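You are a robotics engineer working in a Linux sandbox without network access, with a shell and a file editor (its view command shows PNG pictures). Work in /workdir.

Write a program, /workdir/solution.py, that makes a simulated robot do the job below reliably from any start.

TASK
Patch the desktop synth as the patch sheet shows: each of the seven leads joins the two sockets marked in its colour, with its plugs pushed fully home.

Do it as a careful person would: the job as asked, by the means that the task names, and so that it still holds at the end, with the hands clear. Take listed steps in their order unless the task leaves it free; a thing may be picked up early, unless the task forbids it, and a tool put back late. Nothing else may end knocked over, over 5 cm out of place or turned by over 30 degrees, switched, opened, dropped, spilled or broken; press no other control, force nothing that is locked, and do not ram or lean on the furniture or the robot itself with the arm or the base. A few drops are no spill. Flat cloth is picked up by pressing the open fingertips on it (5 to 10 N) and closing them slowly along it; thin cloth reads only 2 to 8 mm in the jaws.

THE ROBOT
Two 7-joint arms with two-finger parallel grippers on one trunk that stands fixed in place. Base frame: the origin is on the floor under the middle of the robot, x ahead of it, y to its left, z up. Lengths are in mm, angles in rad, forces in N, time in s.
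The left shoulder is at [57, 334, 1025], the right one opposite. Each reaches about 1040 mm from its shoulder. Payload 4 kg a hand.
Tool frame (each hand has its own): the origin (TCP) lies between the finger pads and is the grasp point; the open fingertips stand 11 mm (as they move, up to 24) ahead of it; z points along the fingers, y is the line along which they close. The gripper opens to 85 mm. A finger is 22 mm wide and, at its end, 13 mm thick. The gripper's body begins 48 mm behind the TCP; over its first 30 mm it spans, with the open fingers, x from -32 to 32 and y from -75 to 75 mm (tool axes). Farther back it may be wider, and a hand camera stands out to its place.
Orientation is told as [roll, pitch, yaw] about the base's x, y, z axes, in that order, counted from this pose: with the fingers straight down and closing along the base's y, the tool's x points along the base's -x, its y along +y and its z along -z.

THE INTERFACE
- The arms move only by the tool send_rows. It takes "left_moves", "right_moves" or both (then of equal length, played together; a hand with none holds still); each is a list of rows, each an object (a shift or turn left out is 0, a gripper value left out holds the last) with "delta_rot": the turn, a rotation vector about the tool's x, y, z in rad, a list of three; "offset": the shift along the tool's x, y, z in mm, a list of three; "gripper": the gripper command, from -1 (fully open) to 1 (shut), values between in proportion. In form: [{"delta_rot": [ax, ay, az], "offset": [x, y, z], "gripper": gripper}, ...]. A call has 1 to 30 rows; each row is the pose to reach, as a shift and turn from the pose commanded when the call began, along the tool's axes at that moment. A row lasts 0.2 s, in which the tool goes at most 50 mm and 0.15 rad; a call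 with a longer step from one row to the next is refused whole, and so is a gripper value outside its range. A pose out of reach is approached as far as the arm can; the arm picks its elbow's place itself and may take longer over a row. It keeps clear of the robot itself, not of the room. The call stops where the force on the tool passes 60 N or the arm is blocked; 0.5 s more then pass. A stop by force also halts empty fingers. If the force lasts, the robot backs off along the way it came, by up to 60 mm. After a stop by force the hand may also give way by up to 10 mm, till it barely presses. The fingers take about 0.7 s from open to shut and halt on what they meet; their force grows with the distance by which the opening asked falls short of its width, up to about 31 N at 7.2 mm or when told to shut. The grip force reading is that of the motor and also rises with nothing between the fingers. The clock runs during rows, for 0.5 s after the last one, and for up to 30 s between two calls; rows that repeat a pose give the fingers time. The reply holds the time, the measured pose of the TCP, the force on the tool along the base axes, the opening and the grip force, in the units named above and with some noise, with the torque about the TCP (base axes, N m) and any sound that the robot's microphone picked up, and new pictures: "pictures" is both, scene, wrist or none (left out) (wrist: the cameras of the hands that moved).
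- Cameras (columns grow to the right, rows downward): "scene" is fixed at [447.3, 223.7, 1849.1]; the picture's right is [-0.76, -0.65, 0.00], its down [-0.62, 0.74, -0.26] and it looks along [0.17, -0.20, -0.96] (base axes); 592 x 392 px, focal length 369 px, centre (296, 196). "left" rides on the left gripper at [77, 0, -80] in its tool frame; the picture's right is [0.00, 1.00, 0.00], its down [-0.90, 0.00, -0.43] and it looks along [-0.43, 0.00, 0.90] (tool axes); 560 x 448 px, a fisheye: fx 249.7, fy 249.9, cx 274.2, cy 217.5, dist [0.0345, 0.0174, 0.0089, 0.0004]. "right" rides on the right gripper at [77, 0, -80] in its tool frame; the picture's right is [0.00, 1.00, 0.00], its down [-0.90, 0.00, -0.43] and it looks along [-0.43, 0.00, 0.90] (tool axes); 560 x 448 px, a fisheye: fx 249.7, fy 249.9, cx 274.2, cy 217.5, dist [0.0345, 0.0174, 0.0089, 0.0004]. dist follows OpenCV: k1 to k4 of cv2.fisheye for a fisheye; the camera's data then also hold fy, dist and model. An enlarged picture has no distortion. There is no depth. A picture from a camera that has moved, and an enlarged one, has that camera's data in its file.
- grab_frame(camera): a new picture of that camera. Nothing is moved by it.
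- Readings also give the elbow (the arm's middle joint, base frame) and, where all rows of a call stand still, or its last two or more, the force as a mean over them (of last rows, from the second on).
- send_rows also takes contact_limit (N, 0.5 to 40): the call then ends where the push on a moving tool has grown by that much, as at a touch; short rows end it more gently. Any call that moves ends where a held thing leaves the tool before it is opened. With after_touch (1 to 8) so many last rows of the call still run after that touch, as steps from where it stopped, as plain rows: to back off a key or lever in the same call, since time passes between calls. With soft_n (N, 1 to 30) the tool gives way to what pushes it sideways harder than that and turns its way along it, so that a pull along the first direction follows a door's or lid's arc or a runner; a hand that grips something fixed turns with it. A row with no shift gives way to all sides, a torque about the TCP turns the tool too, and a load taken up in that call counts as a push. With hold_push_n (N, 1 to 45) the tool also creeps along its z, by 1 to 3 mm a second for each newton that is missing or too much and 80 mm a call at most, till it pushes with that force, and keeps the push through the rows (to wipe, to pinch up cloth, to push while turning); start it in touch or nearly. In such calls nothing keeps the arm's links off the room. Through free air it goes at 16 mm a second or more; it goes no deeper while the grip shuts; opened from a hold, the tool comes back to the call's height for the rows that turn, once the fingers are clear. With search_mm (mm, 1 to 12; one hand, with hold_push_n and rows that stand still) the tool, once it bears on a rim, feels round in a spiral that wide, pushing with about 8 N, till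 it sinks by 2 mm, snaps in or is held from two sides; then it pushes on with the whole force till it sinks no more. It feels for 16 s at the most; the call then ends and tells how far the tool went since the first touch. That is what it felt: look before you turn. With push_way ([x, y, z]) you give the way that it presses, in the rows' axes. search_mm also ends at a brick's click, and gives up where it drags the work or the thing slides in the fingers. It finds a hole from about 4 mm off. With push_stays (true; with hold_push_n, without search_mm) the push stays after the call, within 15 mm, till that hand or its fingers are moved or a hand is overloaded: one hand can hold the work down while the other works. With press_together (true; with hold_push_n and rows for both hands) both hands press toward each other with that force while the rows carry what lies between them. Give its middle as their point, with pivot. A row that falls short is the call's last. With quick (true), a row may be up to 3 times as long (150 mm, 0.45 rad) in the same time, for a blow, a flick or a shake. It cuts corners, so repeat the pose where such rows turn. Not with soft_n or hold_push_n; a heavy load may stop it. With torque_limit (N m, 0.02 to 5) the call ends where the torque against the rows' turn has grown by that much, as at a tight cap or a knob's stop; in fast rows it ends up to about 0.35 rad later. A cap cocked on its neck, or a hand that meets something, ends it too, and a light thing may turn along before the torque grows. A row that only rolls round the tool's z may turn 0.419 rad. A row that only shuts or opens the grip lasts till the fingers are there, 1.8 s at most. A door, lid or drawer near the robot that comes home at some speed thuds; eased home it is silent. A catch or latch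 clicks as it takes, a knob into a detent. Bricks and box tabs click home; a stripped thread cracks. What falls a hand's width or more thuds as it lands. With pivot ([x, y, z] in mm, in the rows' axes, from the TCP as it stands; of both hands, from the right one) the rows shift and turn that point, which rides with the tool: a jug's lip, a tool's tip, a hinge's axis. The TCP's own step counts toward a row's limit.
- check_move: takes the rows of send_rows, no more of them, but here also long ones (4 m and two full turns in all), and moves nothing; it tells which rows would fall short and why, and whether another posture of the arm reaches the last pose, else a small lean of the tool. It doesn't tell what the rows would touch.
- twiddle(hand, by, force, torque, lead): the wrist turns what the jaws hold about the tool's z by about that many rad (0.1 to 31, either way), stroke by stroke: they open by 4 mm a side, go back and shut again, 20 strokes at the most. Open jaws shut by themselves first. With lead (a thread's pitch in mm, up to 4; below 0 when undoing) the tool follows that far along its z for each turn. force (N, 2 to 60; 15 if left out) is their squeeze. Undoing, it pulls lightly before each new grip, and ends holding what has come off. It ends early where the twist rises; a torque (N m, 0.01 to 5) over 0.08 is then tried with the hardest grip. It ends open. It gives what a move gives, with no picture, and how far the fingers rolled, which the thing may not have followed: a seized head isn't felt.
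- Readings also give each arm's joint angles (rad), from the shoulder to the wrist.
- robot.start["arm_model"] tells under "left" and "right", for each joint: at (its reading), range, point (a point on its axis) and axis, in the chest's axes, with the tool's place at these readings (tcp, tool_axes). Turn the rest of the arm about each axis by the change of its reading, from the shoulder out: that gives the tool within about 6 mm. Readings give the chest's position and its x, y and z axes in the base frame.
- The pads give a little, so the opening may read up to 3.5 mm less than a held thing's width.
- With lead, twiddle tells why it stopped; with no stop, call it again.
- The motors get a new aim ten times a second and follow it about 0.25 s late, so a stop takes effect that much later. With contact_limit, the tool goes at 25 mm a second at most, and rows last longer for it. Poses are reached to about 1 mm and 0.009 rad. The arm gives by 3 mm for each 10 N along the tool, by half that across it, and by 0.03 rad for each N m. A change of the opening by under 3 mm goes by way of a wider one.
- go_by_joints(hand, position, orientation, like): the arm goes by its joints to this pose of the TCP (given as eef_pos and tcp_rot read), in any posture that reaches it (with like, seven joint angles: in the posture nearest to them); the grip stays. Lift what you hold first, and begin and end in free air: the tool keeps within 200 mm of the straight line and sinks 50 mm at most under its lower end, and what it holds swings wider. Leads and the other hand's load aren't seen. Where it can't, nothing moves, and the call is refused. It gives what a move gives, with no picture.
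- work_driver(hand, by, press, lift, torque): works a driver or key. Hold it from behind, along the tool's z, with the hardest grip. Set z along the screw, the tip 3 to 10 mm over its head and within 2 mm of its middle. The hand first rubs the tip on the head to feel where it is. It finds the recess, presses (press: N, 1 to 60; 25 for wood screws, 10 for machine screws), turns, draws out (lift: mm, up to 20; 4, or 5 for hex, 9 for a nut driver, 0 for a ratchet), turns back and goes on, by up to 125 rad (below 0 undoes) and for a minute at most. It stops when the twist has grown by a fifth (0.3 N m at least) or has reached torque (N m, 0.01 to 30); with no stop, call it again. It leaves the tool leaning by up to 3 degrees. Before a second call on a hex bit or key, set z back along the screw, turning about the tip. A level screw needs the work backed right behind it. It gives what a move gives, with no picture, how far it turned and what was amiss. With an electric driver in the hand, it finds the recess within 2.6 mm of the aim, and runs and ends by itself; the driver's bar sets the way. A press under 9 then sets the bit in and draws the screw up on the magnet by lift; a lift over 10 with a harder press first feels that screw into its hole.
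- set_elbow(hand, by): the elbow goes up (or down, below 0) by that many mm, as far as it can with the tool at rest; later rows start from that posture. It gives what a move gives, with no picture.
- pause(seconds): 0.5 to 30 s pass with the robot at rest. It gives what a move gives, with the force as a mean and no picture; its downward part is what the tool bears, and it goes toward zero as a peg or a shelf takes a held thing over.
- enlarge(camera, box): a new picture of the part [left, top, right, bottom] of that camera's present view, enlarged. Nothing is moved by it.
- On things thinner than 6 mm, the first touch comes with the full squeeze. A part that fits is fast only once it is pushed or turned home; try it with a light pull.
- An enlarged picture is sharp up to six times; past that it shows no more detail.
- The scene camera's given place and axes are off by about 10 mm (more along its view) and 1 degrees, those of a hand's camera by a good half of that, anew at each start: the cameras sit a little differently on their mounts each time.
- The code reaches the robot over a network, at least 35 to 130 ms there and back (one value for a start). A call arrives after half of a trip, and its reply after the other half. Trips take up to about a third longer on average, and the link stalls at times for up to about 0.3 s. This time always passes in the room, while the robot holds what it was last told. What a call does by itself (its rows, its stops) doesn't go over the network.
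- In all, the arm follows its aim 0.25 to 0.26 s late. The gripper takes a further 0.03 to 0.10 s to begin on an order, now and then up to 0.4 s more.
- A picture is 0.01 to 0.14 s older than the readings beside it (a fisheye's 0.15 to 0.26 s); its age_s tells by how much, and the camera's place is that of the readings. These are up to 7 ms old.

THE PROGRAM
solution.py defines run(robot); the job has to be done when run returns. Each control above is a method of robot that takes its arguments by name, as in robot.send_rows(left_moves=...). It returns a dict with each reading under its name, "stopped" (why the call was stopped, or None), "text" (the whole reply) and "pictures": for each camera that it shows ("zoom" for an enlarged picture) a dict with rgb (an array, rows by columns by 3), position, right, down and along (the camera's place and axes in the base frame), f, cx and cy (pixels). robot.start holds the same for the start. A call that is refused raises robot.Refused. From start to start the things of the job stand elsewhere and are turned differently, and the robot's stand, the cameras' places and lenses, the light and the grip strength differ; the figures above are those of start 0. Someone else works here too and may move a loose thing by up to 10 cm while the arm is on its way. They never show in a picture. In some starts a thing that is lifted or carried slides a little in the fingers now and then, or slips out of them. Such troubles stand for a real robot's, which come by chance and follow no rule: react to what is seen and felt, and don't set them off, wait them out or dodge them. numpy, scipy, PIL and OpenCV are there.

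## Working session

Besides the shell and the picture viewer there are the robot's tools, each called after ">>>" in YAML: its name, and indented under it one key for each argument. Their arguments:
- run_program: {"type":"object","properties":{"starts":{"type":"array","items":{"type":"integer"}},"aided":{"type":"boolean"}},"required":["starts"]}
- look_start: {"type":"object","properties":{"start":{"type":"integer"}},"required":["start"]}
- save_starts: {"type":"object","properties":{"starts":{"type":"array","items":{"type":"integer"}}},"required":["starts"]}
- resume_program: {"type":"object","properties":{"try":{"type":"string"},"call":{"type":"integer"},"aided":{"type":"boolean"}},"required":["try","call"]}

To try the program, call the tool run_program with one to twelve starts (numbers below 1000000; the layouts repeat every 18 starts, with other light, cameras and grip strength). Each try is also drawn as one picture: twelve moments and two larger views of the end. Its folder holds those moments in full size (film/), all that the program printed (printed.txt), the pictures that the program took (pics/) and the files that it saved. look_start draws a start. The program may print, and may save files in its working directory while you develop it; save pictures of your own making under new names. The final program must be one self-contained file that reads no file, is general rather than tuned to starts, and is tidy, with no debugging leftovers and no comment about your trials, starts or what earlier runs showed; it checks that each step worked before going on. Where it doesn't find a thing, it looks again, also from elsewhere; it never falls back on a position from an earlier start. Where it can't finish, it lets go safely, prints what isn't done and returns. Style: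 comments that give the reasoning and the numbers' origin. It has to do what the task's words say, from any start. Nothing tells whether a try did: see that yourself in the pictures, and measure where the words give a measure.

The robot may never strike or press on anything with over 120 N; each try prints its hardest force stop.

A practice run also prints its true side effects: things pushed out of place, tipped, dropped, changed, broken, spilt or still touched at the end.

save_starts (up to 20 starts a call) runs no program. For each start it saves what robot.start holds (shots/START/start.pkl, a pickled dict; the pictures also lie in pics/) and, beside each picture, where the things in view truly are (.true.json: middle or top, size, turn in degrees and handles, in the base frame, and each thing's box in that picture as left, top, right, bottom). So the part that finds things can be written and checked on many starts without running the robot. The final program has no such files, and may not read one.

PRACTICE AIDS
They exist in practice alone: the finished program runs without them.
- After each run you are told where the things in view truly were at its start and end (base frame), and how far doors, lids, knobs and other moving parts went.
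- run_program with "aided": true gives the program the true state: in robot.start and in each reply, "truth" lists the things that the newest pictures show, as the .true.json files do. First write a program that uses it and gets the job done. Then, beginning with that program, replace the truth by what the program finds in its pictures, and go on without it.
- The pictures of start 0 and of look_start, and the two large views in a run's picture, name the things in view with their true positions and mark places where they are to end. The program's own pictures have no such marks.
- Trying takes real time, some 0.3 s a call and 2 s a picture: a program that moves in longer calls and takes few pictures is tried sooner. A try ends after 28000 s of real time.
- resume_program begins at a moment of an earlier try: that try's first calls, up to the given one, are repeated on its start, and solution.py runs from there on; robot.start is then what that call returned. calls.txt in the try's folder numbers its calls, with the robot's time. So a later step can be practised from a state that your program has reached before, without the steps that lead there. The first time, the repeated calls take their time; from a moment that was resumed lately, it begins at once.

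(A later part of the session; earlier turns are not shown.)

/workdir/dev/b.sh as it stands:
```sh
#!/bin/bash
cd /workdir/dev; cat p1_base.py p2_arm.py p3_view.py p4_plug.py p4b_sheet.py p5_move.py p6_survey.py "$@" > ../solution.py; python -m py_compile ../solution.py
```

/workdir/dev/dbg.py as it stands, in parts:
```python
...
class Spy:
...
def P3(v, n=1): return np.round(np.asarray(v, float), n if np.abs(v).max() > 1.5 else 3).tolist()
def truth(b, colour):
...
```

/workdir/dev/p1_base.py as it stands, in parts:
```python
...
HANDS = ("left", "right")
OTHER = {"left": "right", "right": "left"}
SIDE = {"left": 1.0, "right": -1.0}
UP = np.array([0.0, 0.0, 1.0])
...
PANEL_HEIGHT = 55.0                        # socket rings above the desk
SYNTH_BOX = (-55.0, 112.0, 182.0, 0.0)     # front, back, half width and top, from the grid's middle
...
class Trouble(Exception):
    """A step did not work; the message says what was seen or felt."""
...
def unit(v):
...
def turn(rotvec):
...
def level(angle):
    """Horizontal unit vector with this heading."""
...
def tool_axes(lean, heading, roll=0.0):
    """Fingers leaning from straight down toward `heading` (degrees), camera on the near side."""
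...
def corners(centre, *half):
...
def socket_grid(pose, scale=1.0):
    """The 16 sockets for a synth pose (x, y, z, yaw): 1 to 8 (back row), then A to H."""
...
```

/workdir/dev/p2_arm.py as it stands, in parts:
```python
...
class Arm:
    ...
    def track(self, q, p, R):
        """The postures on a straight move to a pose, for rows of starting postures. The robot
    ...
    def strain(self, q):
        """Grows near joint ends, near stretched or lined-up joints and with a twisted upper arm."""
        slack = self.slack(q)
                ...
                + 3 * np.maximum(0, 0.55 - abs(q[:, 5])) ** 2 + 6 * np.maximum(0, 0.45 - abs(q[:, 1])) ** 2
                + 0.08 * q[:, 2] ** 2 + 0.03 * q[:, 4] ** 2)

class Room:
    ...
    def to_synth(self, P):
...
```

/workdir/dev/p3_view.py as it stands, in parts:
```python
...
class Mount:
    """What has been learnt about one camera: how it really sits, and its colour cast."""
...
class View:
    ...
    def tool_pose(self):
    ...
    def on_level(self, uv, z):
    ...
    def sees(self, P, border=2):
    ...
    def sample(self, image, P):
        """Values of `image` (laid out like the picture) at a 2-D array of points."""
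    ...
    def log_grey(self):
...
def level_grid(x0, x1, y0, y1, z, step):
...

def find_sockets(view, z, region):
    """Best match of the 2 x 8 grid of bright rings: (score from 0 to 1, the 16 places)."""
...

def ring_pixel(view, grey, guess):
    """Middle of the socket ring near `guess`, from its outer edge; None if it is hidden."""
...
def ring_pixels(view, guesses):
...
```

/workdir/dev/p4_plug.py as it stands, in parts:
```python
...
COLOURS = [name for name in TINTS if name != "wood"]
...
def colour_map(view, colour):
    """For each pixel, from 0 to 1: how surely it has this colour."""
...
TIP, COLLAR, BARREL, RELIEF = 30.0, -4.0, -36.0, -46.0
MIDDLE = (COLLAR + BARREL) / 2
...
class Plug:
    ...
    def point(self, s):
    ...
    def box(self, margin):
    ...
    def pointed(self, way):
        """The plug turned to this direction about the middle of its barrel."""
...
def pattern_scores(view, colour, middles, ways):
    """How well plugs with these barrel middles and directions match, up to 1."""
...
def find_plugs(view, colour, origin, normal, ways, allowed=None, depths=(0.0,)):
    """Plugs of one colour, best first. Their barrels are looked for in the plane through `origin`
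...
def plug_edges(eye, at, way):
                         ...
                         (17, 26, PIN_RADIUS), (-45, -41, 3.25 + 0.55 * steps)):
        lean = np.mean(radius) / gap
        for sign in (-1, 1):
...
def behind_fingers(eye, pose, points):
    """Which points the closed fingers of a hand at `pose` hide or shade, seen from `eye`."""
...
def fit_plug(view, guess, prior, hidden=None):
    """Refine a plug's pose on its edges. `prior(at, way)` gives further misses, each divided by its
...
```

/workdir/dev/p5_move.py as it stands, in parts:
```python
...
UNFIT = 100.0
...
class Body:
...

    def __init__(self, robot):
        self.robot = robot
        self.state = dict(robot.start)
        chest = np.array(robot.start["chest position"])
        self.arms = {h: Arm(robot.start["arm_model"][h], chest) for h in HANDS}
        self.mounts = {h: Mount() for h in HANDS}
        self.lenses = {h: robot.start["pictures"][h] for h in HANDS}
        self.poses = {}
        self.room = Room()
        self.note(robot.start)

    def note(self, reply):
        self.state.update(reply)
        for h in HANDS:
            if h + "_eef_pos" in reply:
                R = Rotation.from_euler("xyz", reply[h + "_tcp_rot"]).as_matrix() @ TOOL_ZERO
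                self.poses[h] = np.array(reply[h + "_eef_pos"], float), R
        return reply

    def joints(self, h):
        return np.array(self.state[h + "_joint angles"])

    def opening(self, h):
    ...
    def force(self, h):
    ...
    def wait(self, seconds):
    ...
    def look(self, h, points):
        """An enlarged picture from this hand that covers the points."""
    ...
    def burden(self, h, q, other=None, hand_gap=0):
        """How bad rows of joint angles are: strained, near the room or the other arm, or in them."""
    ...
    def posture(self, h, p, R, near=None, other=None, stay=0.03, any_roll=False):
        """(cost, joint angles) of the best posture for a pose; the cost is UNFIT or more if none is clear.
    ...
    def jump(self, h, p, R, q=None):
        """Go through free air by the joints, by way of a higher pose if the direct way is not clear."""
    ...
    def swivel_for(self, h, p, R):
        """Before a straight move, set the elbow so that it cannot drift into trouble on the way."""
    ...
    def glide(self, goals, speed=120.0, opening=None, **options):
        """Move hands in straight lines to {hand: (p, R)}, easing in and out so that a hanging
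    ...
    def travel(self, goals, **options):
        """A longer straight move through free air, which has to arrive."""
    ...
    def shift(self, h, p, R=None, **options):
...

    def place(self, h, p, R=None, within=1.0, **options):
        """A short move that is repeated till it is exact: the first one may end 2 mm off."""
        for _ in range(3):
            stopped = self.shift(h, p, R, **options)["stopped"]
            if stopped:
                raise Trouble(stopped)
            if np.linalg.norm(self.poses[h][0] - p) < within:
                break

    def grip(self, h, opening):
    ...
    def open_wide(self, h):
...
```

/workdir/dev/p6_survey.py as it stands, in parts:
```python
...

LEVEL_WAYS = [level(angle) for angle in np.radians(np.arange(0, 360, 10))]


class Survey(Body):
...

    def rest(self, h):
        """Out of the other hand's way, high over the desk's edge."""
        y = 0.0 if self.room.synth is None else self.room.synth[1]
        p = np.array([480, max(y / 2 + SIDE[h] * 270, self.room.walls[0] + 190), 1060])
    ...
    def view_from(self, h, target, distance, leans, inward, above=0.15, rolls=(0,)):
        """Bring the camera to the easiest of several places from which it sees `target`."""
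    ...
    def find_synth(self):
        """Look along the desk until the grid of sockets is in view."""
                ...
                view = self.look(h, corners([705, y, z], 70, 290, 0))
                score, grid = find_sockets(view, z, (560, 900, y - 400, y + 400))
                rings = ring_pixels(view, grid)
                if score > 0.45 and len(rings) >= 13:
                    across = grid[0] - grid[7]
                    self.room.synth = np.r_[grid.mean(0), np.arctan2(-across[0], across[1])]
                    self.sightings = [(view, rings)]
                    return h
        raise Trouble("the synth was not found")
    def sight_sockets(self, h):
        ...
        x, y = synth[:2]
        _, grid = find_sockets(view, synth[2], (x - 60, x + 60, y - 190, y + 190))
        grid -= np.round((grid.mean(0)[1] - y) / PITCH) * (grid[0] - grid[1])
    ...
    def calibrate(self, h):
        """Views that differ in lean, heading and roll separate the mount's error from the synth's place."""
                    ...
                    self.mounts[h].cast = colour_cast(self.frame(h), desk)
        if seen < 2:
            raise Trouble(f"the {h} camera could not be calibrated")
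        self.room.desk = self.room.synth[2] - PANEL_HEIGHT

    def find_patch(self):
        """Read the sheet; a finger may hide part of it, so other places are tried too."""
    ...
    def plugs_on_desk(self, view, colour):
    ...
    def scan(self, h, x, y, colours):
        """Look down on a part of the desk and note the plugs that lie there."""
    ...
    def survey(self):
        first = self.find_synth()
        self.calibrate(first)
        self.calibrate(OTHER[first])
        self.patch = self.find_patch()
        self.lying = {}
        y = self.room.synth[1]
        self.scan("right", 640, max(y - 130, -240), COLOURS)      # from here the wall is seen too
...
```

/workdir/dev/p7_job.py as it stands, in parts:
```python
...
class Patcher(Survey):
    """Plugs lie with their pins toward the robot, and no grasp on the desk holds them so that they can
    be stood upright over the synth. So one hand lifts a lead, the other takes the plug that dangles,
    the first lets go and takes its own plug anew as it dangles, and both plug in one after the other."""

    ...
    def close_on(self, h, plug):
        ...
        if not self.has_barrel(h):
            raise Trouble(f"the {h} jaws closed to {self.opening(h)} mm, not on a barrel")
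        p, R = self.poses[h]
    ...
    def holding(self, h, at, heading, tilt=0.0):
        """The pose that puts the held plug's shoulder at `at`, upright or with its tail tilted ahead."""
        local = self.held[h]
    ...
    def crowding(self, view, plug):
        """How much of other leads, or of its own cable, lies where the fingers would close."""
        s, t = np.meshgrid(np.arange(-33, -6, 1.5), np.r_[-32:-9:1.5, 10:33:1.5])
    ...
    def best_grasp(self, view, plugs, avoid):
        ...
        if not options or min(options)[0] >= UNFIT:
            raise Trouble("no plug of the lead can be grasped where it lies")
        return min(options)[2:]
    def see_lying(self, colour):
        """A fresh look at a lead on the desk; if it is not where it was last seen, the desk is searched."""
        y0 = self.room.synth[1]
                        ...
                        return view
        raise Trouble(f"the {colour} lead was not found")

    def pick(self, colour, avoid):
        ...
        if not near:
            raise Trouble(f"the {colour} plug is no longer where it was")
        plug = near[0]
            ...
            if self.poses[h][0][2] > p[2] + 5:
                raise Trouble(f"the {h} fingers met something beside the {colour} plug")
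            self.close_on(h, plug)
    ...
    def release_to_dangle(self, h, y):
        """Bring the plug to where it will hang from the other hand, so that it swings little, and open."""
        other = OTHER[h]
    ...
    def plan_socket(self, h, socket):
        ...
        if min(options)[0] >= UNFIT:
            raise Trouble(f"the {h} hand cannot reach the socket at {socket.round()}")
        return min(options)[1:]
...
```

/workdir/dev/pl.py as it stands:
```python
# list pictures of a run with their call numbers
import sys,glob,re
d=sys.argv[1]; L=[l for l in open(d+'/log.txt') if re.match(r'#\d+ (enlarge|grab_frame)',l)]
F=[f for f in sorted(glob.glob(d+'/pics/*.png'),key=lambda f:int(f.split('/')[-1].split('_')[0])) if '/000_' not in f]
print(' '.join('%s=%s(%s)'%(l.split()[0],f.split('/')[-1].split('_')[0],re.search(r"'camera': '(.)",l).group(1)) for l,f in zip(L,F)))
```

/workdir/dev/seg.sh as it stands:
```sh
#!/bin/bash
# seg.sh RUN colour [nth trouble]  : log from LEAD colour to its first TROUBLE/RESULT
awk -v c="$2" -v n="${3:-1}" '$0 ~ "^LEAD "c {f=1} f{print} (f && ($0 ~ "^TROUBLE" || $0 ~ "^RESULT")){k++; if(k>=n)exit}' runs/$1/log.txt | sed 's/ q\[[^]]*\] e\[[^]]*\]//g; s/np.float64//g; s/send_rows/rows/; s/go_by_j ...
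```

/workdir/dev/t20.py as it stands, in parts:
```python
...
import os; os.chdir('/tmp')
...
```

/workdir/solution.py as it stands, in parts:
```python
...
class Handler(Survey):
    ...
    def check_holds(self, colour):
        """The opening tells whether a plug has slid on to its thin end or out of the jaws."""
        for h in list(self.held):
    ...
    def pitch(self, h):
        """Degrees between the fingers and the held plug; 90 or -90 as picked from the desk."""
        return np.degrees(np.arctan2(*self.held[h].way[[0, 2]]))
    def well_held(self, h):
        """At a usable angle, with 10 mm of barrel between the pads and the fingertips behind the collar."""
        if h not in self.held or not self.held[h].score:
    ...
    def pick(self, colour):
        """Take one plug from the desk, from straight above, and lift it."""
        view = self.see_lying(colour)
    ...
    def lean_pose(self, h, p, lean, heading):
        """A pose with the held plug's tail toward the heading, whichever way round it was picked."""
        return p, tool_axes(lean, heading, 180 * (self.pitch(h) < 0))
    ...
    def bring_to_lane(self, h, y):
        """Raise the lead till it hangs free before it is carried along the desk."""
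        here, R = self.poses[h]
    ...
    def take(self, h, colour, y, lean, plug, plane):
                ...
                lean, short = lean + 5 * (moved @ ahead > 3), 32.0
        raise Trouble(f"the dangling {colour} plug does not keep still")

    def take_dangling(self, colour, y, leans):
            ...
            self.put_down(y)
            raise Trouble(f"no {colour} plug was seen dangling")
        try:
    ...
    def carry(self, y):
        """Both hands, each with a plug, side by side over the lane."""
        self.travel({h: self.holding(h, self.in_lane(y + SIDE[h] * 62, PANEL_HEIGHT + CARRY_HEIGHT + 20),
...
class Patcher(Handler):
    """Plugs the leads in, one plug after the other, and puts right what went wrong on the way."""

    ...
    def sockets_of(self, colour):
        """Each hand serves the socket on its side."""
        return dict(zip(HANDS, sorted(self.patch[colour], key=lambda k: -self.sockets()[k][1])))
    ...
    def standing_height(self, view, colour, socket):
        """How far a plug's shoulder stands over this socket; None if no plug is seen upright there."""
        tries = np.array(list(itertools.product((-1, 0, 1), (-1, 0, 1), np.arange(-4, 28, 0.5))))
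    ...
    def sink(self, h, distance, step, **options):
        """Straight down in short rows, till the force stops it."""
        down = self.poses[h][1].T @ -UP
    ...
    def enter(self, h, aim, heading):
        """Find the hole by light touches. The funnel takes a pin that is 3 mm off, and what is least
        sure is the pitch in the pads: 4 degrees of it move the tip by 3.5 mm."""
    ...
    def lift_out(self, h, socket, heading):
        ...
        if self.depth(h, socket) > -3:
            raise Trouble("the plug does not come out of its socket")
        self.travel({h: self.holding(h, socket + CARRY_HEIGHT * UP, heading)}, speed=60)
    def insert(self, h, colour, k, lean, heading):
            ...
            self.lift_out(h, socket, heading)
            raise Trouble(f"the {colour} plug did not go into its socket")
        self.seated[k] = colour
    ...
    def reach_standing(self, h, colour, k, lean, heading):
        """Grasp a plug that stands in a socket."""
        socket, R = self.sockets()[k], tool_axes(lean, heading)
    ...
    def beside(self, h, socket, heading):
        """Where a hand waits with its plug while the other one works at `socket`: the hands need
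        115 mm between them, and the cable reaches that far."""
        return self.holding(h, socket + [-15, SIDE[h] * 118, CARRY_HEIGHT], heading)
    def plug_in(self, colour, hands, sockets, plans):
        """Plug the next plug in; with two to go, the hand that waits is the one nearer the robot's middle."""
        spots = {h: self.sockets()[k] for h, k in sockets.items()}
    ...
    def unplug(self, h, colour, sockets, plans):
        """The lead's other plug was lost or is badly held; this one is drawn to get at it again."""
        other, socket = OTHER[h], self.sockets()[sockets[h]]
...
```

View /workdir/runs/011_start8/film.png

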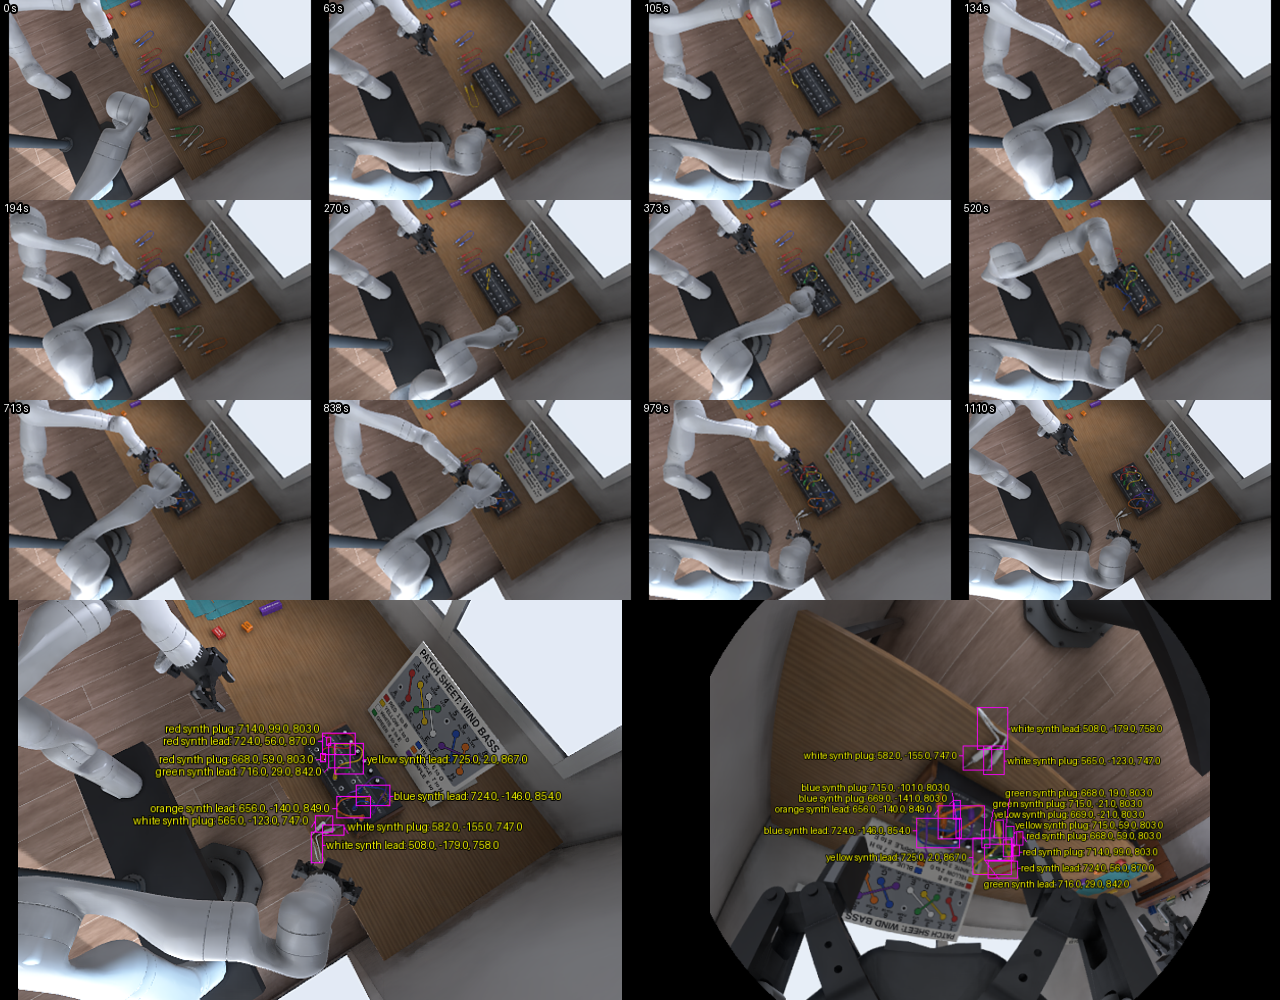

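```bash
cd /workdir; grep -E "^(LEAD|RESULT|TROUBLE|synth|mounts|lying)" runs/011_start8/log.txt | cut -c1-220; dev/seg.sh 011_start8 green 1 190 | head -70
```

```text
synth [691.972, -40.905, 795.019, -0.001] 0.28 wall -567.9047337761453 {'red': [0, 9], 'yellow': [1, 11], 'white': [2, 12], 'green': [3, 10], 'blue': [5, 14], 'orange': [6, 15], 'purple': [7, 13]}
mounts [([4.16, -1.87, 5.56, 0.04, 0.8, 0.89], [-0.015, -0.037]), ([5.16, -1.58, -4.14, -0.1, 0.54, -0.32], [0.05, -0.017])]
lying {'red': 2, 'yellow': 2, 'white': 2, 'green': 2, 'orange': 2, 'purple': 2, 'blue': 2} ('yellow', 'green', 'orange', 'blue', 'white', 'red', 'purple')
LEAD yellow {'left': 1, 'right': 11} {'left': (34, np.float64(-37.84603554037239)), 'right': (34, np.float64(42.14087986019334))} t 86.2
TROUBLE yellow the dangling yellow plug does not keep still t 176.6
RESULT yellow True
LEAD green {'left': 10, 'right': 3} {'left': (34, np.float64(-42.41206696955898)), 'right': (34, np.float64(40.48682393867061))} t 251.2
RESULT green True
LEAD orange {'left': 6, 'right': 15} {'left': (34, np.float64(-50.99854107468792)), 'right': (34, np.float64(44.099957306655035))} t 371.1
RESULT orange True
LEAD blue {'left': 5, 'right': 14} {'left': (34, np.float64(-48.64162858172695)), 'right': (34, np.float64(39.5656316919641))} t 488.1
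RESULT blue True
LEAD white {'left': 2, 'right': 12} {'left': (34, np.float64(-40.749326863882146)), 'right': (34, np.float64(39.098057854255224))} t 610.5
TROUBLE white the white plug did not go into its socket t 699.7
TROUBLE white the dangling white plug went out of sight t 725.6
TROUBLE white the dangling white plug went out of sight t 747.2
TROUBLE white the dangling white plug went out of sight t 767.8
TROUBLE white the dangling white plug went out of sight t 790.8
TROUBLE white the dangling white plug went out of sight t 813.3
TROUBLE white the dangling white plug went out of sight t 834.5
TROUBLE white the dangling white plug went out of sight t 855.6
RESULT white False
LEAD red {'left': 0, 'right': 9} {'left': (34, np.float64(-41.81383371967627)), 'right': (34, np.float64(47.75262826094729))} t 869.4
RESULT red True
LEAD purple {'left': 13, 'right': 7} {'left': (34, np.float64(-50.58600545323948)), 'right': (34, np.float64(43.14450803472733))} t 981.1
RESULT purple True
LEAD green {'left': 10, 'right': 3} {'left': (34, (-42.41206696955898)), 'right': (34, (40.48682393867061))} t 251.2
#145 joints t=255.4  | l [479.9, 249.1, 1059.8] F[-0.5, 0.7, -0.2] w27.4
#146 rows t=256.6  | r [479.8, -290.4, 1060.0] F[1.3, -0.1, -0.4] w85.0
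#147 joints t=260.2  | r [606.1, -287.8, 923.1] F[0.8, 0.4, -0.1] w85.0
#149 joints t=267.4  | r [577.2, -308.8, 845.1] F[0.3, 0.4, 0.4] w85.0
#150 rows t=268.6  | r [577.1, -308.8, 844.8] F[0.5, 0.3, 0.3] w35.4
#152 rows t=270.2  | r [578.4, -306.0, 786.3] F[0.7, -0.2, 0.6] w35.4
#153 rows t=271.6 {'contact_limit': 8} | r [576.3, -307.5, 764.8] F[1.0, 0.5, 0.0] w35.4
#154 rows t=272.9  | r [577.0, -308.5, 764.8] F[0.3, 0.4, -0.3] w13.9
#155 rows t=274.9  | r [577.5, -305.5, 875.3] F[0.0, 0.7, -0.5] w13.9
#156 rows t=279.6  | r [568.9, -341.5, 1070.5] F[-0.6, 0.3, 0.4] w13.9
#157 rows t=283.1  | r [567.3, -74.0, 1068.5] F[-0.1, 0.1, -0.5] w13.9
#158 rows t=284.5  | l [480.1, 249.4, 1060.1] F[0.0, -0.1, -0.1] w84.9
#159 joints t=288.4  | l [647.9, 113.5, 913.1] F[0.9, 0.7, 0.5] w84.9
  hanging left [([577.8, 5.6, 823.4], [-0.087, -0.058, -0.995], 1.0, 0.99), ([579.1, -159.5, 828.6], [-0.309, 0.001, -0.951], 0.48, 0.41)] T[565, -83, 1049]/80 T[577, 7, 809]/6
#162 rows t=294.2  | l [555.1, 37.2, 853.5] F[-0.1, 0.8, 0.0] w56.3
  hanging left [([579.1, 6.3, 825.7], [-0.091, -0.027, -0.995], 1.0, 0.89)] T[565, -83, 1049]/80 T[577, 7, 809]/6
#164 rows t=296.1  | l [574.9, 13.0, 839.1] F[0.1, -0.4, 0.5] w56.3
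  hanging left [([578.7, 6.2, 826.3], [-0.087, -0.031, -0.996], 1.0, 0.83)] T[565, -83, 1049]/80 T[577, 7, 809]/6
#166 rows t=298.5  | l [574.8, 13.1, 839.6] F[0.3, -1.2, -0.1] w14.1
#167 rows t=301.6  | l [567.5, 78.0, 1033.2] F[0.2, -0.7, -0.1] w14.1 | r [576.6, -22.9, 861.1] F[0.1, -0.3, 0.1] w13.9
#168 rows t=303.4  | r [576.6, -23.1, 861.0] F[-1.2, 0.6, 1.7] w85.2
#169 rows t=305.0  | r [558.4, -52.2, 911.0] F[-0.8, 0.3, 0.3] w85.2
#170 joints t=313.2  | r [647.1, -115.7, 913.5] F[0.6, 1.1, 0.1] w85.2
  hanging right [([588.9, 27.2, 821.6], [-0.102, -0.012, -0.995], 1.0, 0.89), ([604.6, 95.2, 883.5], [-0.375, 0.052, -0.926], 0.48, 0.26)] T[586, 18, 809]/6 T[566, 84, 1003]/24
#173 rows t=318.9  | r [567.2, -2.3, 853.3] F[-0.3, 0.4, -0.7] w56.4
  hanging right [([588.5, 16.6, 826.3], [-0.096, 0.044, -0.994], 1.0, 0.78)] T[586, 18, 809]/6 T[566, 84, 1003]/24
#176 rows t=322.8  | r [565.2, -14.9, 858.0] F[0.6, -0.4, 0.4] w56.4
  hanging right [([589.4, 16.1, 826.3], [-0.096, 0.05, -0.994], 1.0, 0.78)] T[586, 18, 809]/6 T[566, 84, 1003]/24
#178 rows t=324.9  | r [585.0, 9.4, 838.8] F[0.6, -0.2, -0.9] w56.4
  hanging right [([589.5, 17.6, 825.7], [-0.099, 0.045, -0.994], 1.0, 0.82)] T[586, 18, 809]/6 T[566, 84, 1003]/24
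#180 rows t=326.9  | r [585.0, 9.3, 839.5] F[-0.1, -0.6, 0.0] w13.5
#181 rows t=329.2  | l [583.7, 120.0, 963.8] F[0.3, -0.1, -0.8] w14.1 | r [585.0, -18.4, 963.5] F[0.2, 1.0, 0.0] w13.5
#182 rows t=331.3  | l [662.2, 23.3, 944.3] F[-0.8, -0.3, -0.8] w14.1 | r [645.2, -105.6, 943.5] F[0.6, -0.1, -0.5] w13.5
#183 rows t=332.9  | l [663.0, 25.8, 886.5] F[0.8, 0.5, -0.4] w14.1
  in hand left [14.6, -0.0, 37.1] [0.55, -0.0, 0.835] -> [([14.3, -0.7, 36.0], [0.548, 0.002, 0.836], 0.7), ([13.7, -0.9, 37.4], [0.555, 0.003, 0.832], 0.58)] T[652, -99, 913]/0 T[668, 21, 8
  rings [[-1.033, -0.294], [-1.112, -0.108]]
#185 rows t=335.1  | l [663.4, 23.8, 866.6] F[1.1, -0.2, 0.1] w14.1
#186 rows t=335.9  | l [661.7, 23.8, 868.0] F[0.7, -0.9, -0.2] w14.1
#187 rows t=336.7  | l [663.8, 24.6, 867.0] F[-0.2, 0.1, 0.2] w14.1
#188 rows t=338.7 {'contact_limit': 7} | l [663.7, 24.8, 851.8] F[-2.1, -2.5, 2.9] w14.1
  entered 0 0 [0.4, 0.2, 18.8] [-2.1, -2.5, 2.9]
#189 rows t=342.2 {'contact_limit': 24.0, 'soft_n': 3} | l [663.7, 24.4, 832.7] F[-0.4, -1.4, -0.7] w14.1 heard: snap stopped in row 15 (left hand): the force on the tool changed by as much 
  pushed left green [1.113, -0.675, -0.13] [-0.4, -1.4, -0.7] snap True pitch 33 heading -42
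#190 rows t=343.2  | l [664.6, 24.2, 832.4] F[0.6, 0.3, 0.9] w28.2
  standing green 1.0 [-0.342, -0.447, -1.276] [([-0.1, -1.1, -1.6], 1.0), ([-0.3, -0.8, -3.0], 0.92)] T[652, -99, 913]/0 T[669, 19, 803]/1
#192 rows t=346.4 {'contact_limit': 8} | l [645.5, 41.8, 868.5] F[0.1, -0.4, 0.1] w28.2
#193 rows t=348.4  | l [614.0, 70.1, 951.2] F[-0.1, -0.6, 0.2] w28.2
#194 joints t=352.1  | l [479.9, 249.6, 1060.4] F[0.1, -0.3, 0.6] w28.2
#195 rows t=353.9  | r [707.4, -26.8, 943.7] F[0.3, -0.2, -0.5] w13.5
#196 rows t=355.6  | r [708.0, -26.4, 886.5] F[-0.9, -0.8, -0.6] w13.5
  in hand right [14.3, 0.0, 38.0] [0.564, 0.0, 0.826] -> [([13.9, -1.4, 38.6], [0.572, 0.003, 0.82], 0.78), ([16.3, -1.3, 41.3], [0.562, 0.008, 0.827], 0.63)] T[714, -21, 856]/0 T[669, 19, 8
  rings [[0.46, -0.25], [0.585, -0.36], [0.464, -0.392]]
#198 rows t=357.4  | r [707.3, -27.4, 868.4] F[-0.2, 0.0, 0.7] w13.5
#199 rows t=358.3  | r [706.1, -26.9, 868.8] F[-1.0, 0.2, -0.6] w13.5
#200 rows t=360.3 {'contact_limit': 7} | r [707.1, -26.9, 853.9] F[2.5, 0.1, 3.7] w13.5
  entered 0 0 [0.9, 0.4, 19.4] [2.5, 0.1, 3.7]
#201 rows t=364.0 {'contact_limit': 24.0} | r [708.3, -26.4, 833.5] F[3.0, 2.6, 1.9] w13.5 heard: snap stopped in row 16 (right hand): the force on the tool changed by as much as was asked; 
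  pushed right green [2.0, 1.0, -1.1] [3.0, 2.6, 1.9] snap True pitch 35 heading 40
#202 rows t=365.9  | r [708.8, -26.5, 833.8] F[1.0, 0.2, 1.8] w27.9
  standing green 1.0 [0.0, 0.02, -0.34] [([0.5, 0.4, -2.2], 0.93), ([0.5, 0.4, -2.2], 0.93)] T[715, -21, 803]/1 T[669, 19, 803]/0
#204 rows t=369.1 {'contact_limit': 8} | r [688.1, -43.5, 870.1] F[-0.3, -0.6, -0.3] w27.9
#205 rows t=371.1  | r [654.9, -71.0, 952.3] F[-0.2, 0.8, 0.5] w27.9
RESULT green True
```

```bash
cd /workdir; tail -42 runs/011_start8/log.txt | sed 's/ q\[[^]]*\] e\[[^]]*\]//g; s/ T\[.*//' | cut -c1-170; python dev/pl.py runs/011_start8 | tail -c 200
```

```text
#601 send_rows t=1074.8 {'contact_limit': 24.0, 'soft_n': 3} | r [710.2, -184.8, 832.1] F[0.0, -1.2, 1.8] w13.7 heard: snap stopped in row 14 (right hand): the force on t
  pushed right purple [0.363, -0.031, -0.589] [0.0, -1.2, 1.8] snap True pitch 35 heading 43
#602 send_rows t=1075.8  | r [710.7, -184.5, 831.0] F[0.2, 0.3, 0.9] w27.8
#603 enlarge t= {'camera': 'right', 'box': [212, 142, 305, 354]}
  standing purple 1.0 [-0.02, 0.02, -0.24] [([0.5, 0.3, -2.1], 0.91), ([0.5, 0.3, -2.1], 0.91)] 
#604 send_rows t=1079.3 {'contact_limit': 8} | r [692.6, -202.4, 868.9] F[-0.3, 0.5, -0.3] w27.8
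#605 send_rows t=1081.3  | r [657.9, -230.0, 949.9] F[-0.5, -0.9, 0.1] w27.8
RESULT purple True
#606 go_by_joints t=1085.2  | r [479.6, -290.4, 1060.1] F[-0.8, -0.1, -0.1] w27.8
#607 send_rows t=1086.7  | l [480.6, 249.5, 1060.0] F[-0.2, 0.0, 0.7] w84.6
#608 go_by_joints t=1089.7  | l [641.4, 54.1, 973.4] F[0.1, -0.3, -0.5] w84.6
#609 enlarge t= {'camera': 'left', 'box': [89, 98, 376, 277]}
  standing yellow 1.0 [-0.667, -0.667, -0.25] [([-0.668, -0.467, 0.097], 0.86), ([-0.672, -0.451, 0.112], 0.86)]
  standing yellow 0.85 [0.091, -0.727, 0.045] [([0.073, -0.562, -0.623], 0.82), ([0.074, -0.562, -0.611], 0.76)]
  standing green 0.99 [-0.75, -0.625, -0.938] [([-0.34, -0.707, -0.628], 0.87), ([-0.341, -0.706, -0.624], 0.87)]
  standing green 0.36 [0.15, 0.0, -1.0] [([-0.209, -0.71, -0.225], 0.59), ([-0.3, -0.6, -2.1], 0.72)]
  standing orange 0.9 [-0.733, -0.6, 1.1] [([-0.843, -0.419, -0.622], 0.85), ([-0.843, -0.42, -0.619], 0.85)] 
  standing orange 0.99 [-0.733, -0.2, 1.333] [([-0.755, -0.455, -0.628], 0.98), ([-0.755, -0.458, -0.631], 0.98)] 
  standing blue 1.0 [-0.667, -0.667, -1.0] [([-0.6, -0.4, -3.9], 0.56), ([-0.667, -0.472, -0.497], 0.82)]
  standing blue 0.71 [-0.889, 0.0, -0.889] [([-0.7, -0.2, -5.1], 0.77), ([-0.402, -0.157, 1.279], 0.66)]
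  standing red 0.89 [-0.4, -0.9, -1.9] [([0.031, -0.736, -1.303], 0.91), ([0.027, -0.742, -1.285], 0.91)]
  standing red 1.0 [0.0, -0.5, -0.5] [([0.46, -0.197, -1.08], 0.85), ([0.458, -0.196, -1.073], 0.85)]
  standing purple 1.0 [-0.633, -0.2, -0.65] [([-0.6, -0.2, -2.2], 0.69), ([-0.653, -0.303, -0.461], 1.0)] 
  standing purple 0.21 [-1.0, -0.667, 0.5] [([0.0, 0.0, 7.9], 0.51), ([-1.415, -0.848, 0.102], 0.48)] 
#610 go_by_joints t=1097.7  | l [480.5, 249.8, 1060.4] F[0.3, -0.1, -0.2] w84.6
#611 send_rows t=1099.2  | r [479.8, -290.5, 1060.1] F[0.6, 0.1, -0.1] w84.9
#612 go_by_joints t=1102.2  | r [639.4, -129.7, 973.7] F[0.1, -0.3, 0.4] w84.9
#613 enlarge t= {'camera': 'right', 'box': [165, 111, 457, 265]}
  standing yellow 1.0 [-0.029, -0.059, -1.397] [([0.245, -0.206, -1.205], 1.0), ([0.262, -0.193, -1.232], 1.0)]
  standing yellow 0.88 [0.333, -0.222, 0.194] [([0.09, -0.074, -0.246], 0.84), ([0.084, -0.076, -0.253], 0.84)]
  standing green 1.0 [0.0, -0.0, -1.7] [([0.093, -0.163, -0.919], 0.81), ([0.092, -0.164, -0.919], 0.81)]
  standing green 1.0 [0.03, -0.061, -1.152] [([0.344, -0.277, -0.704], 0.73), ([0.347, -0.3, -0.704], 0.73)]
  standing orange 0.53 [0.6, -1.0, 0.5] [([-0.136, -0.513, -0.29], 0.63), ([-0.141, -0.525, -0.271], 0.62)] 
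  standing orange 0.86 [-0.143, 0.0, -0.571] [([-0.341, -0.812, 0.323], 0.8), ([-0.334, -0.816, 0.309], 0.73)] 
  standing blue 0.72 [0.273, -0.636, -1.0] [([0.327, -0.472, 1.34], 0.63), ([0.325, -0.489, 1.353], 0.63)]
  standing blue 0.85 [-0.7, -1.0, -2.3] [([0.38, -0.831, -0.864], 0.82), ([0.4, -1.0, -2.6], 0.72)]
  standing red 1.0 [-0.133, 0.0, -1.217] [([-0.163, -0.187, -0.57], 0.88), ([-0.164, -0.186, -0.569], 0.88)]
  standing red 0.9 [-0.25, 0.0, 0.781] [([0.187, -0.017, -0.667], 0.48), ([0.144, 0.125, 1.296], 0.71)]
  standing purple 0.7 [0.5, -1.0, -2.0] [([0.358, -0.477, -1.255], 0.62), ([0.358, -0.487, -1.251], 0.62)] 
  standing purple 1.0 [-0.1, -0.9, -1.5] [([0.148, -0.651, -1.034], 0.68), ([0.127, -0.679, -0.978], 0.69)] 
#614 go_by_joints t=1109.8  | r [479.5, -290.3, 1060.4] F[-0.2, 0.0, 0.0] w84.9
#615 enlarge t= {'camera': 'scene', 'box': [150, 60, 450, 300]}
=591(l) #545=596(l) #550=602(l) #553=605(l) #564=616(r) #566=618(r) #568=620(r) #575=628(l) #577=630(l) #579=632(l) #585=638(l) #590=643(l) #596=649(r) #603=656(r) #609=663(l) #613=667(r) #615=669(s)
```

```bash
cd /workdir/dev; mkdir -p old011; cp p*.py e7.py dbg.py old011/; python - <<'EOF'
import re
def sub(path, old, new, count=1):
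    s = open(path).read()
    assert old in s, (path, old[:60])
    open(path, 'w').write(s.replace(old, new, count))

# ---- p2: prefer the usual bend of the wrist
sub('p2_arm.py', '''        """Grows near joint ends, near stretched or lined-up joints and with a twisted upper arm."""''',
 '''        """Grows near joint ends, near stretched or lined-up joints, with a twisted upper arm
        and with the wrist bent backward."""''')
sub('p2_arm.py', '''+ 0.08 * q[:, 2] ** 2 + 0.03 * q[:, 4] ** 2)''', '''+ 0.08 * q[:, 2] ** 2 + 0.03 * q[:, 4] ** 2 + 1.5 * (q[:, 5] < 0))''')

# ---- p3: sockets with plugs in them
s = open('p3_view.py').read()
a, b = s.index('def find_sockets'), s.index('def ring_pixel(')
s = s[:a] + '''def find_sockets(view, z, region, scales, seated):
    """Best match of the 2 x 8 grid of bright rings, with the plugs that are `seated` in it:
    (score from 0 to 1, the synth's pose, the 16 places)."""
    points = level_grid(*region, z, 1.0)
    grey = view.sample(view.log_grey(), points)
    radius = np.hypot(*np.mgrid[-11:12, -11:12])
    ring = np.clip(np.minimum(radius - 3.2, 8.6 - radius), 0, 1).astype(np.float32)
    match = cv2.matchTemplate(np.pad(grey, 11, mode="edge"), ring, cv2.TM_CCOEFF_NORMED)
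    match = np.clip(np.nan_to_num(match), 0, 1) ** 2 * view.sees(points, 8)
    maps = {None: cv2.GaussianBlur(cv2.dilate(match, np.ones((3, 3))), (0, 0), 1.0)}
    for colour in set(seated.values()):    # a plug's colour begins just over the ring and reaches up from it
        below, foot, top = (cv2.blur(view.sample(colour_map(view, colour), points + height * UP), (7, 7))
                            for height in (-6, 2, 28))
        maps[colour] = 0.7 * (1 - below) * foot * top
    (rows, cols), pad = match.shape, 180
    padded, best = [np.pad(maps[seated.get(k)], pad) for k in range(16)], (-1.0, None, None)
    for yaw, scale in itertools.product(np.radians(np.arange(-30, 31)), scales):
        steps = np.round(socket_grid(np.array([0, 0, 0, yaw]), scale)[:, :2]).astype(int) + pad
        total = sum(image[a:a + rows:2, b:b + cols:2] for image, (a, b) in zip(padded, steps)) / 16
        if total.max() > best[0]:
            i, j = np.unravel_index(total.argmax(), total.shape)
            pose = np.r_[points[2 * i, 2 * j], yaw]
            best = (total.max(), pose, socket_grid(pose, scale))
    return best


''' + s[b:]
open('p3_view.py', 'w').write(s)

sub('p4_plug.py', 'lean = np.mean(radius) / gap', 'lean = np.mean(radius) / max(gap, 20)')

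# ---- p5
sub('p5_move.py', '''    def place(self, h, p, R=None, within=1.0, **options):
        """A short move that is repeated till it is exact: the first one may end 2 mm off."""
        for _ in range(3):
            stopped = self.shift(h, p, R, **options)["stopped"]
            if stopped:
                raise Trouble(stopped)
            if np.linalg.norm(self.poses[h][0] - p) < within:
                break
''', '''    def place(self, h, p, R=None):
        """A short move with a correction: the first one may end 2 mm off."""
        for _ in range(2):
            stopped = self.shift(h, p, R, speed=60)["stopped"]
            if stopped:
                raise Trouble(stopped)
            if np.linalg.norm((self.poses[h][0] - p)[:2]) < 1.0:
                break

    def thread(self, goals):
        """A slow move among cables. A pull of 15 N would draw a plug or drag the synth, so at a third
        of that the hands go back the way they came and try a way that bulges up or aside."""
        starts = {h: self.poses[h] for h in goals}
        for h, (p, R) in goals.items():
            self.swivel_for(h, p, R)
        for bulge in ([0, 0, 0], [0, 0, 30], [0, 25, 15], [0, -25, 15]):
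            middles = {h: ((starts[h][0] + p) / 2 + bulge, R) for h, (p, R) in goals.items()}
            for leg in ([middles] if any(bulge) else []) + [goals]:
                stopped = self.glide(leg, contact_limit=5)["stopped"]
                if stopped:
                    break
            else:
                return
            log('SNAG', stopped)
            if "left the tool" in stopped:
                break
            self.glide(starts, speed=40)
        raise Trouble(stopped)
''')

# ---- p6
sub('p6_survey.py', '''    def rest(self, h):
        """Out of the other hand's way, high over the desk's edge."""
        y = 0.0''', '''    def __init__(self, robot):
        super().__init__(robot)
        self.sightings = []                # pictures of the bare sockets, for the calibration
        self.patch = {}                    # colour: its two sockets
        self.lying = {}                    # colour: its plugs as last seen on the desk
        self.seated = {}                   # socket: colour of the plug that is home in it

    def among_cables(self, h):
        """The loop of a plugged lead reaches some 110 mm from the tails of its plugs."""
        return any(np.linalg.norm(self.sockets()[k] - RELIEF * UP - self.poses[h][0]) < 120 for k in self.seated)

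    def leave(self, h):
        """Draw the fingers back along their own line: whatever cable lies on them slides off."""
        p, R = self.poses[h]
        self.shift(h, p - 40 * R[:, 2], contact_limit=6)
        self.thread({h: (p - 135 * R[:, 2] + 20 * UP, R)})

    def rest(self, h):
        """Out of the other hand's way, high over the desk's edge."""
        if self.among_cables(h):
            self.leave(h)
        y = 0.0''')
sub('p6_survey.py', '''                score, grid = find_sockets(view, z, (560, 900, y - 400, y + 400))
                rings = ring_pixels(view, grid)
                if score > 0.45 and len(rings) >= 13:
                    across = grid[0] - grid[7]
                    self.room.synth = np.r_[grid.mean(0), np.arctan2(-across[0], across[1])]
                    self.sightings = [(view, rings)]
''', '''                score, pose, grid = find_sockets(view, z, (560, 900, y - 400, y + 400), ROUGH_SCALES, {})
                rings = ring_pixels(view, grid)
                if score > 0.45 and len(rings) >= 13:
                    self.room.synth, self.sightings = pose, [(view, rings)]
''')
sub('p6_survey.py', '''        _, grid = find_sockets(view, synth[2], (x - 60, x + 60, y - 190, y + 190))''',
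 '''        grid = find_sockets(view, synth[2], (x - 60, x + 60, y - 190, y + 190), ROUGH_SCALES, {})[2]''')
sub('p6_survey.py', '''LEVEL_WAYS = [level(angle) for angle in np.radians(np.arange(0, 360, 10))]
''', '''LEVEL_WAYS = [level(angle) for angle in np.radians(np.arange(0, 360, 10))]
ROUGH_SCALES = np.arange(0.92, 1.09, 0.02)     # an uncalibrated camera misjudges the height
''')
sub('p6_survey.py', '''    def find_patch(self):''', '''    def follow_synth(self, h):
        """The synth stands loose on the desk. Look from where the hand is, and note it if it has moved."""
        x, y, z, _ = self.room.synth
        view = self.look(h, corners([x, y, z + 15], 110, 230, 15))
        score, rough, grid = find_sockets(view, z, (x - 140, x + 140, y - 260, y + 260), [1.0], self.seated)
        free = [k for k in range(16) if k not in self.seated]
        seen = {free[i]: view.on_level(uv, z) for i, uv in ring_pixels(view, grid[free]).items()}

        def misses(change):                # the search is good to 2 mm and 0.01 rad, a ring to 0.5 mm
            grid = socket_grid(rough + change)
            return np.concatenate([change / [2, 2, 0.01, 0.01]] + [(at - grid[k]) / 0.5 for k, at in seen.items()])

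        pose = rough + least_squares(misses, np.zeros(4), loss="soft_l1").x
        moved = np.linalg.norm(socket_grid(pose) - self.sockets(), axis=1).max()
        log('  synth check', h, round(float(score), 2), len(seen), P3(pose - self.room.synth), round(moved, 1))
        if score > 0.25 and moved > (3 if len(seen) > 3 else 5):
            log('SYNTH MOVED')
            self.room.synth = pose

    def find_patch(self):''')
sub('p6_survey.py', '''        first = self.find_synth()
        self.calibrate(first)
        self.calibrate(OTHER[first])
        self.patch = self.find_patch()
        self.lying = {}
''', '''        for _ in range(3):                 # the views disagree if the synth was moved between them
            first = self.find_synth()
            if self.calibrate(first) and self.calibrate(OTHER[first]):
                break
            self.mounts = {h: Mount() for h in HANDS}
        else:
            raise Trouble("the cameras could not be calibrated on the sockets")
        self.patch = self.find_patch()
''')
sub('p6_survey.py', '''        if seen < 2:
            raise Trouble(f"the {h} camera could not be calibrated")
        self.room.desk = self.room.synth[2] - PANEL_HEIGHT
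''', '''        if seen < 2 or self.misfit > 1.2:
            return False
        self.room.desk = self.room.synth[2] - PANEL_HEIGHT
        return True
''')
sub('p6_survey.py', '''        self.patch = {}  ''', '''        self.misfit = 0.0                  # mm by which they disagree after it
        self.patch = {}  ''')
EOF
cat > p7_hand.py <<'EOF'
# --------------------------------------------------------------------------- taking leads

# The closed pads reach from 14 mm behind the TCP to 23.5 mm ahead of it and are 22 mm wide.
PAD_CORNER = np.array([11.0, 0.0, 23.5])
PAD_AT = np.array([0.0, 0.0, 15.0])        # where an upright plug's axis crosses the pads
PAD_ON = -26.0                             # that place on the plug: the fingertips end 13 mm above the socket
PICK_HEIGHT = 25.0                         # TCP over the desk: the fingertips stay 1.5 mm clear of it
BARREL_WIDTHS = (12.0, 15.3)               # readings with nothing but a barrel in the jaws
HANG_HEIGHT = 170.0                        # shoulder of a dangling plug over the desk: the fingers that
#                                            take it stay above the loops of the leads that are plugged in
CARRY_HEIGHT = 110.0                       # shoulder over the sockets: the pin passes over the other plugs
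LANE = -103.0                              # the free strip in front of the synth, from the grid's middle


class Handler(Survey):
    """Plugs lie with their pins toward the robot, and no grasp on the desk holds them so that they can
    be stood upright over the synth. So one hand lifts a lead, the other takes the plug that dangles,
    and the first lets go and takes its own plug anew as it dangles."""

    def __init__(self, robot):
        super().__init__(robot)
        self.held = {}                     # hand: its plug in the tool frame; score 0 marks a doubtful hold
        self.tried = []                    # places where a grasp on the desk has been tried

    # ---- what the hands hold

    def has_barrel(self, h):
        return BARREL_WIDTHS[0] < self.opening(h) < BARREL_WIDTHS[1]

    def close_on(self, h, plug):
        self.grip(h, 0)
        if not self.has_barrel(h):
            raise Trouble(f"the {h} jaws closed to {self.opening(h)} mm, not on a barrel")
        p, R = self.poses[h]
        local = plug.moved(R.T, -R.T @ p)
        self.held[h] = Plug(local.at * [1, 0, 1], local.way * [1, 0, 1], 1.0)     # the pads centre it

    def let_go(self, h, opening):
        self.grip(h, opening)
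        self.held.pop(h, None)

    def check_holds(self, colour):
        """The opening tells whether a plug has slid on to its thin end or out of the jaws."""
        for h in list(self.held):
            if not 1.0 < self.opening(h) < 25:
                log('LOST', h)
                self.lying[colour] = [Plug(np.r_[self.poses[h][0][:2], self.room.desk], UP)]
                del self.held[h]
            elif not self.has_barrel(h):
                self.held[h].score = 0.0

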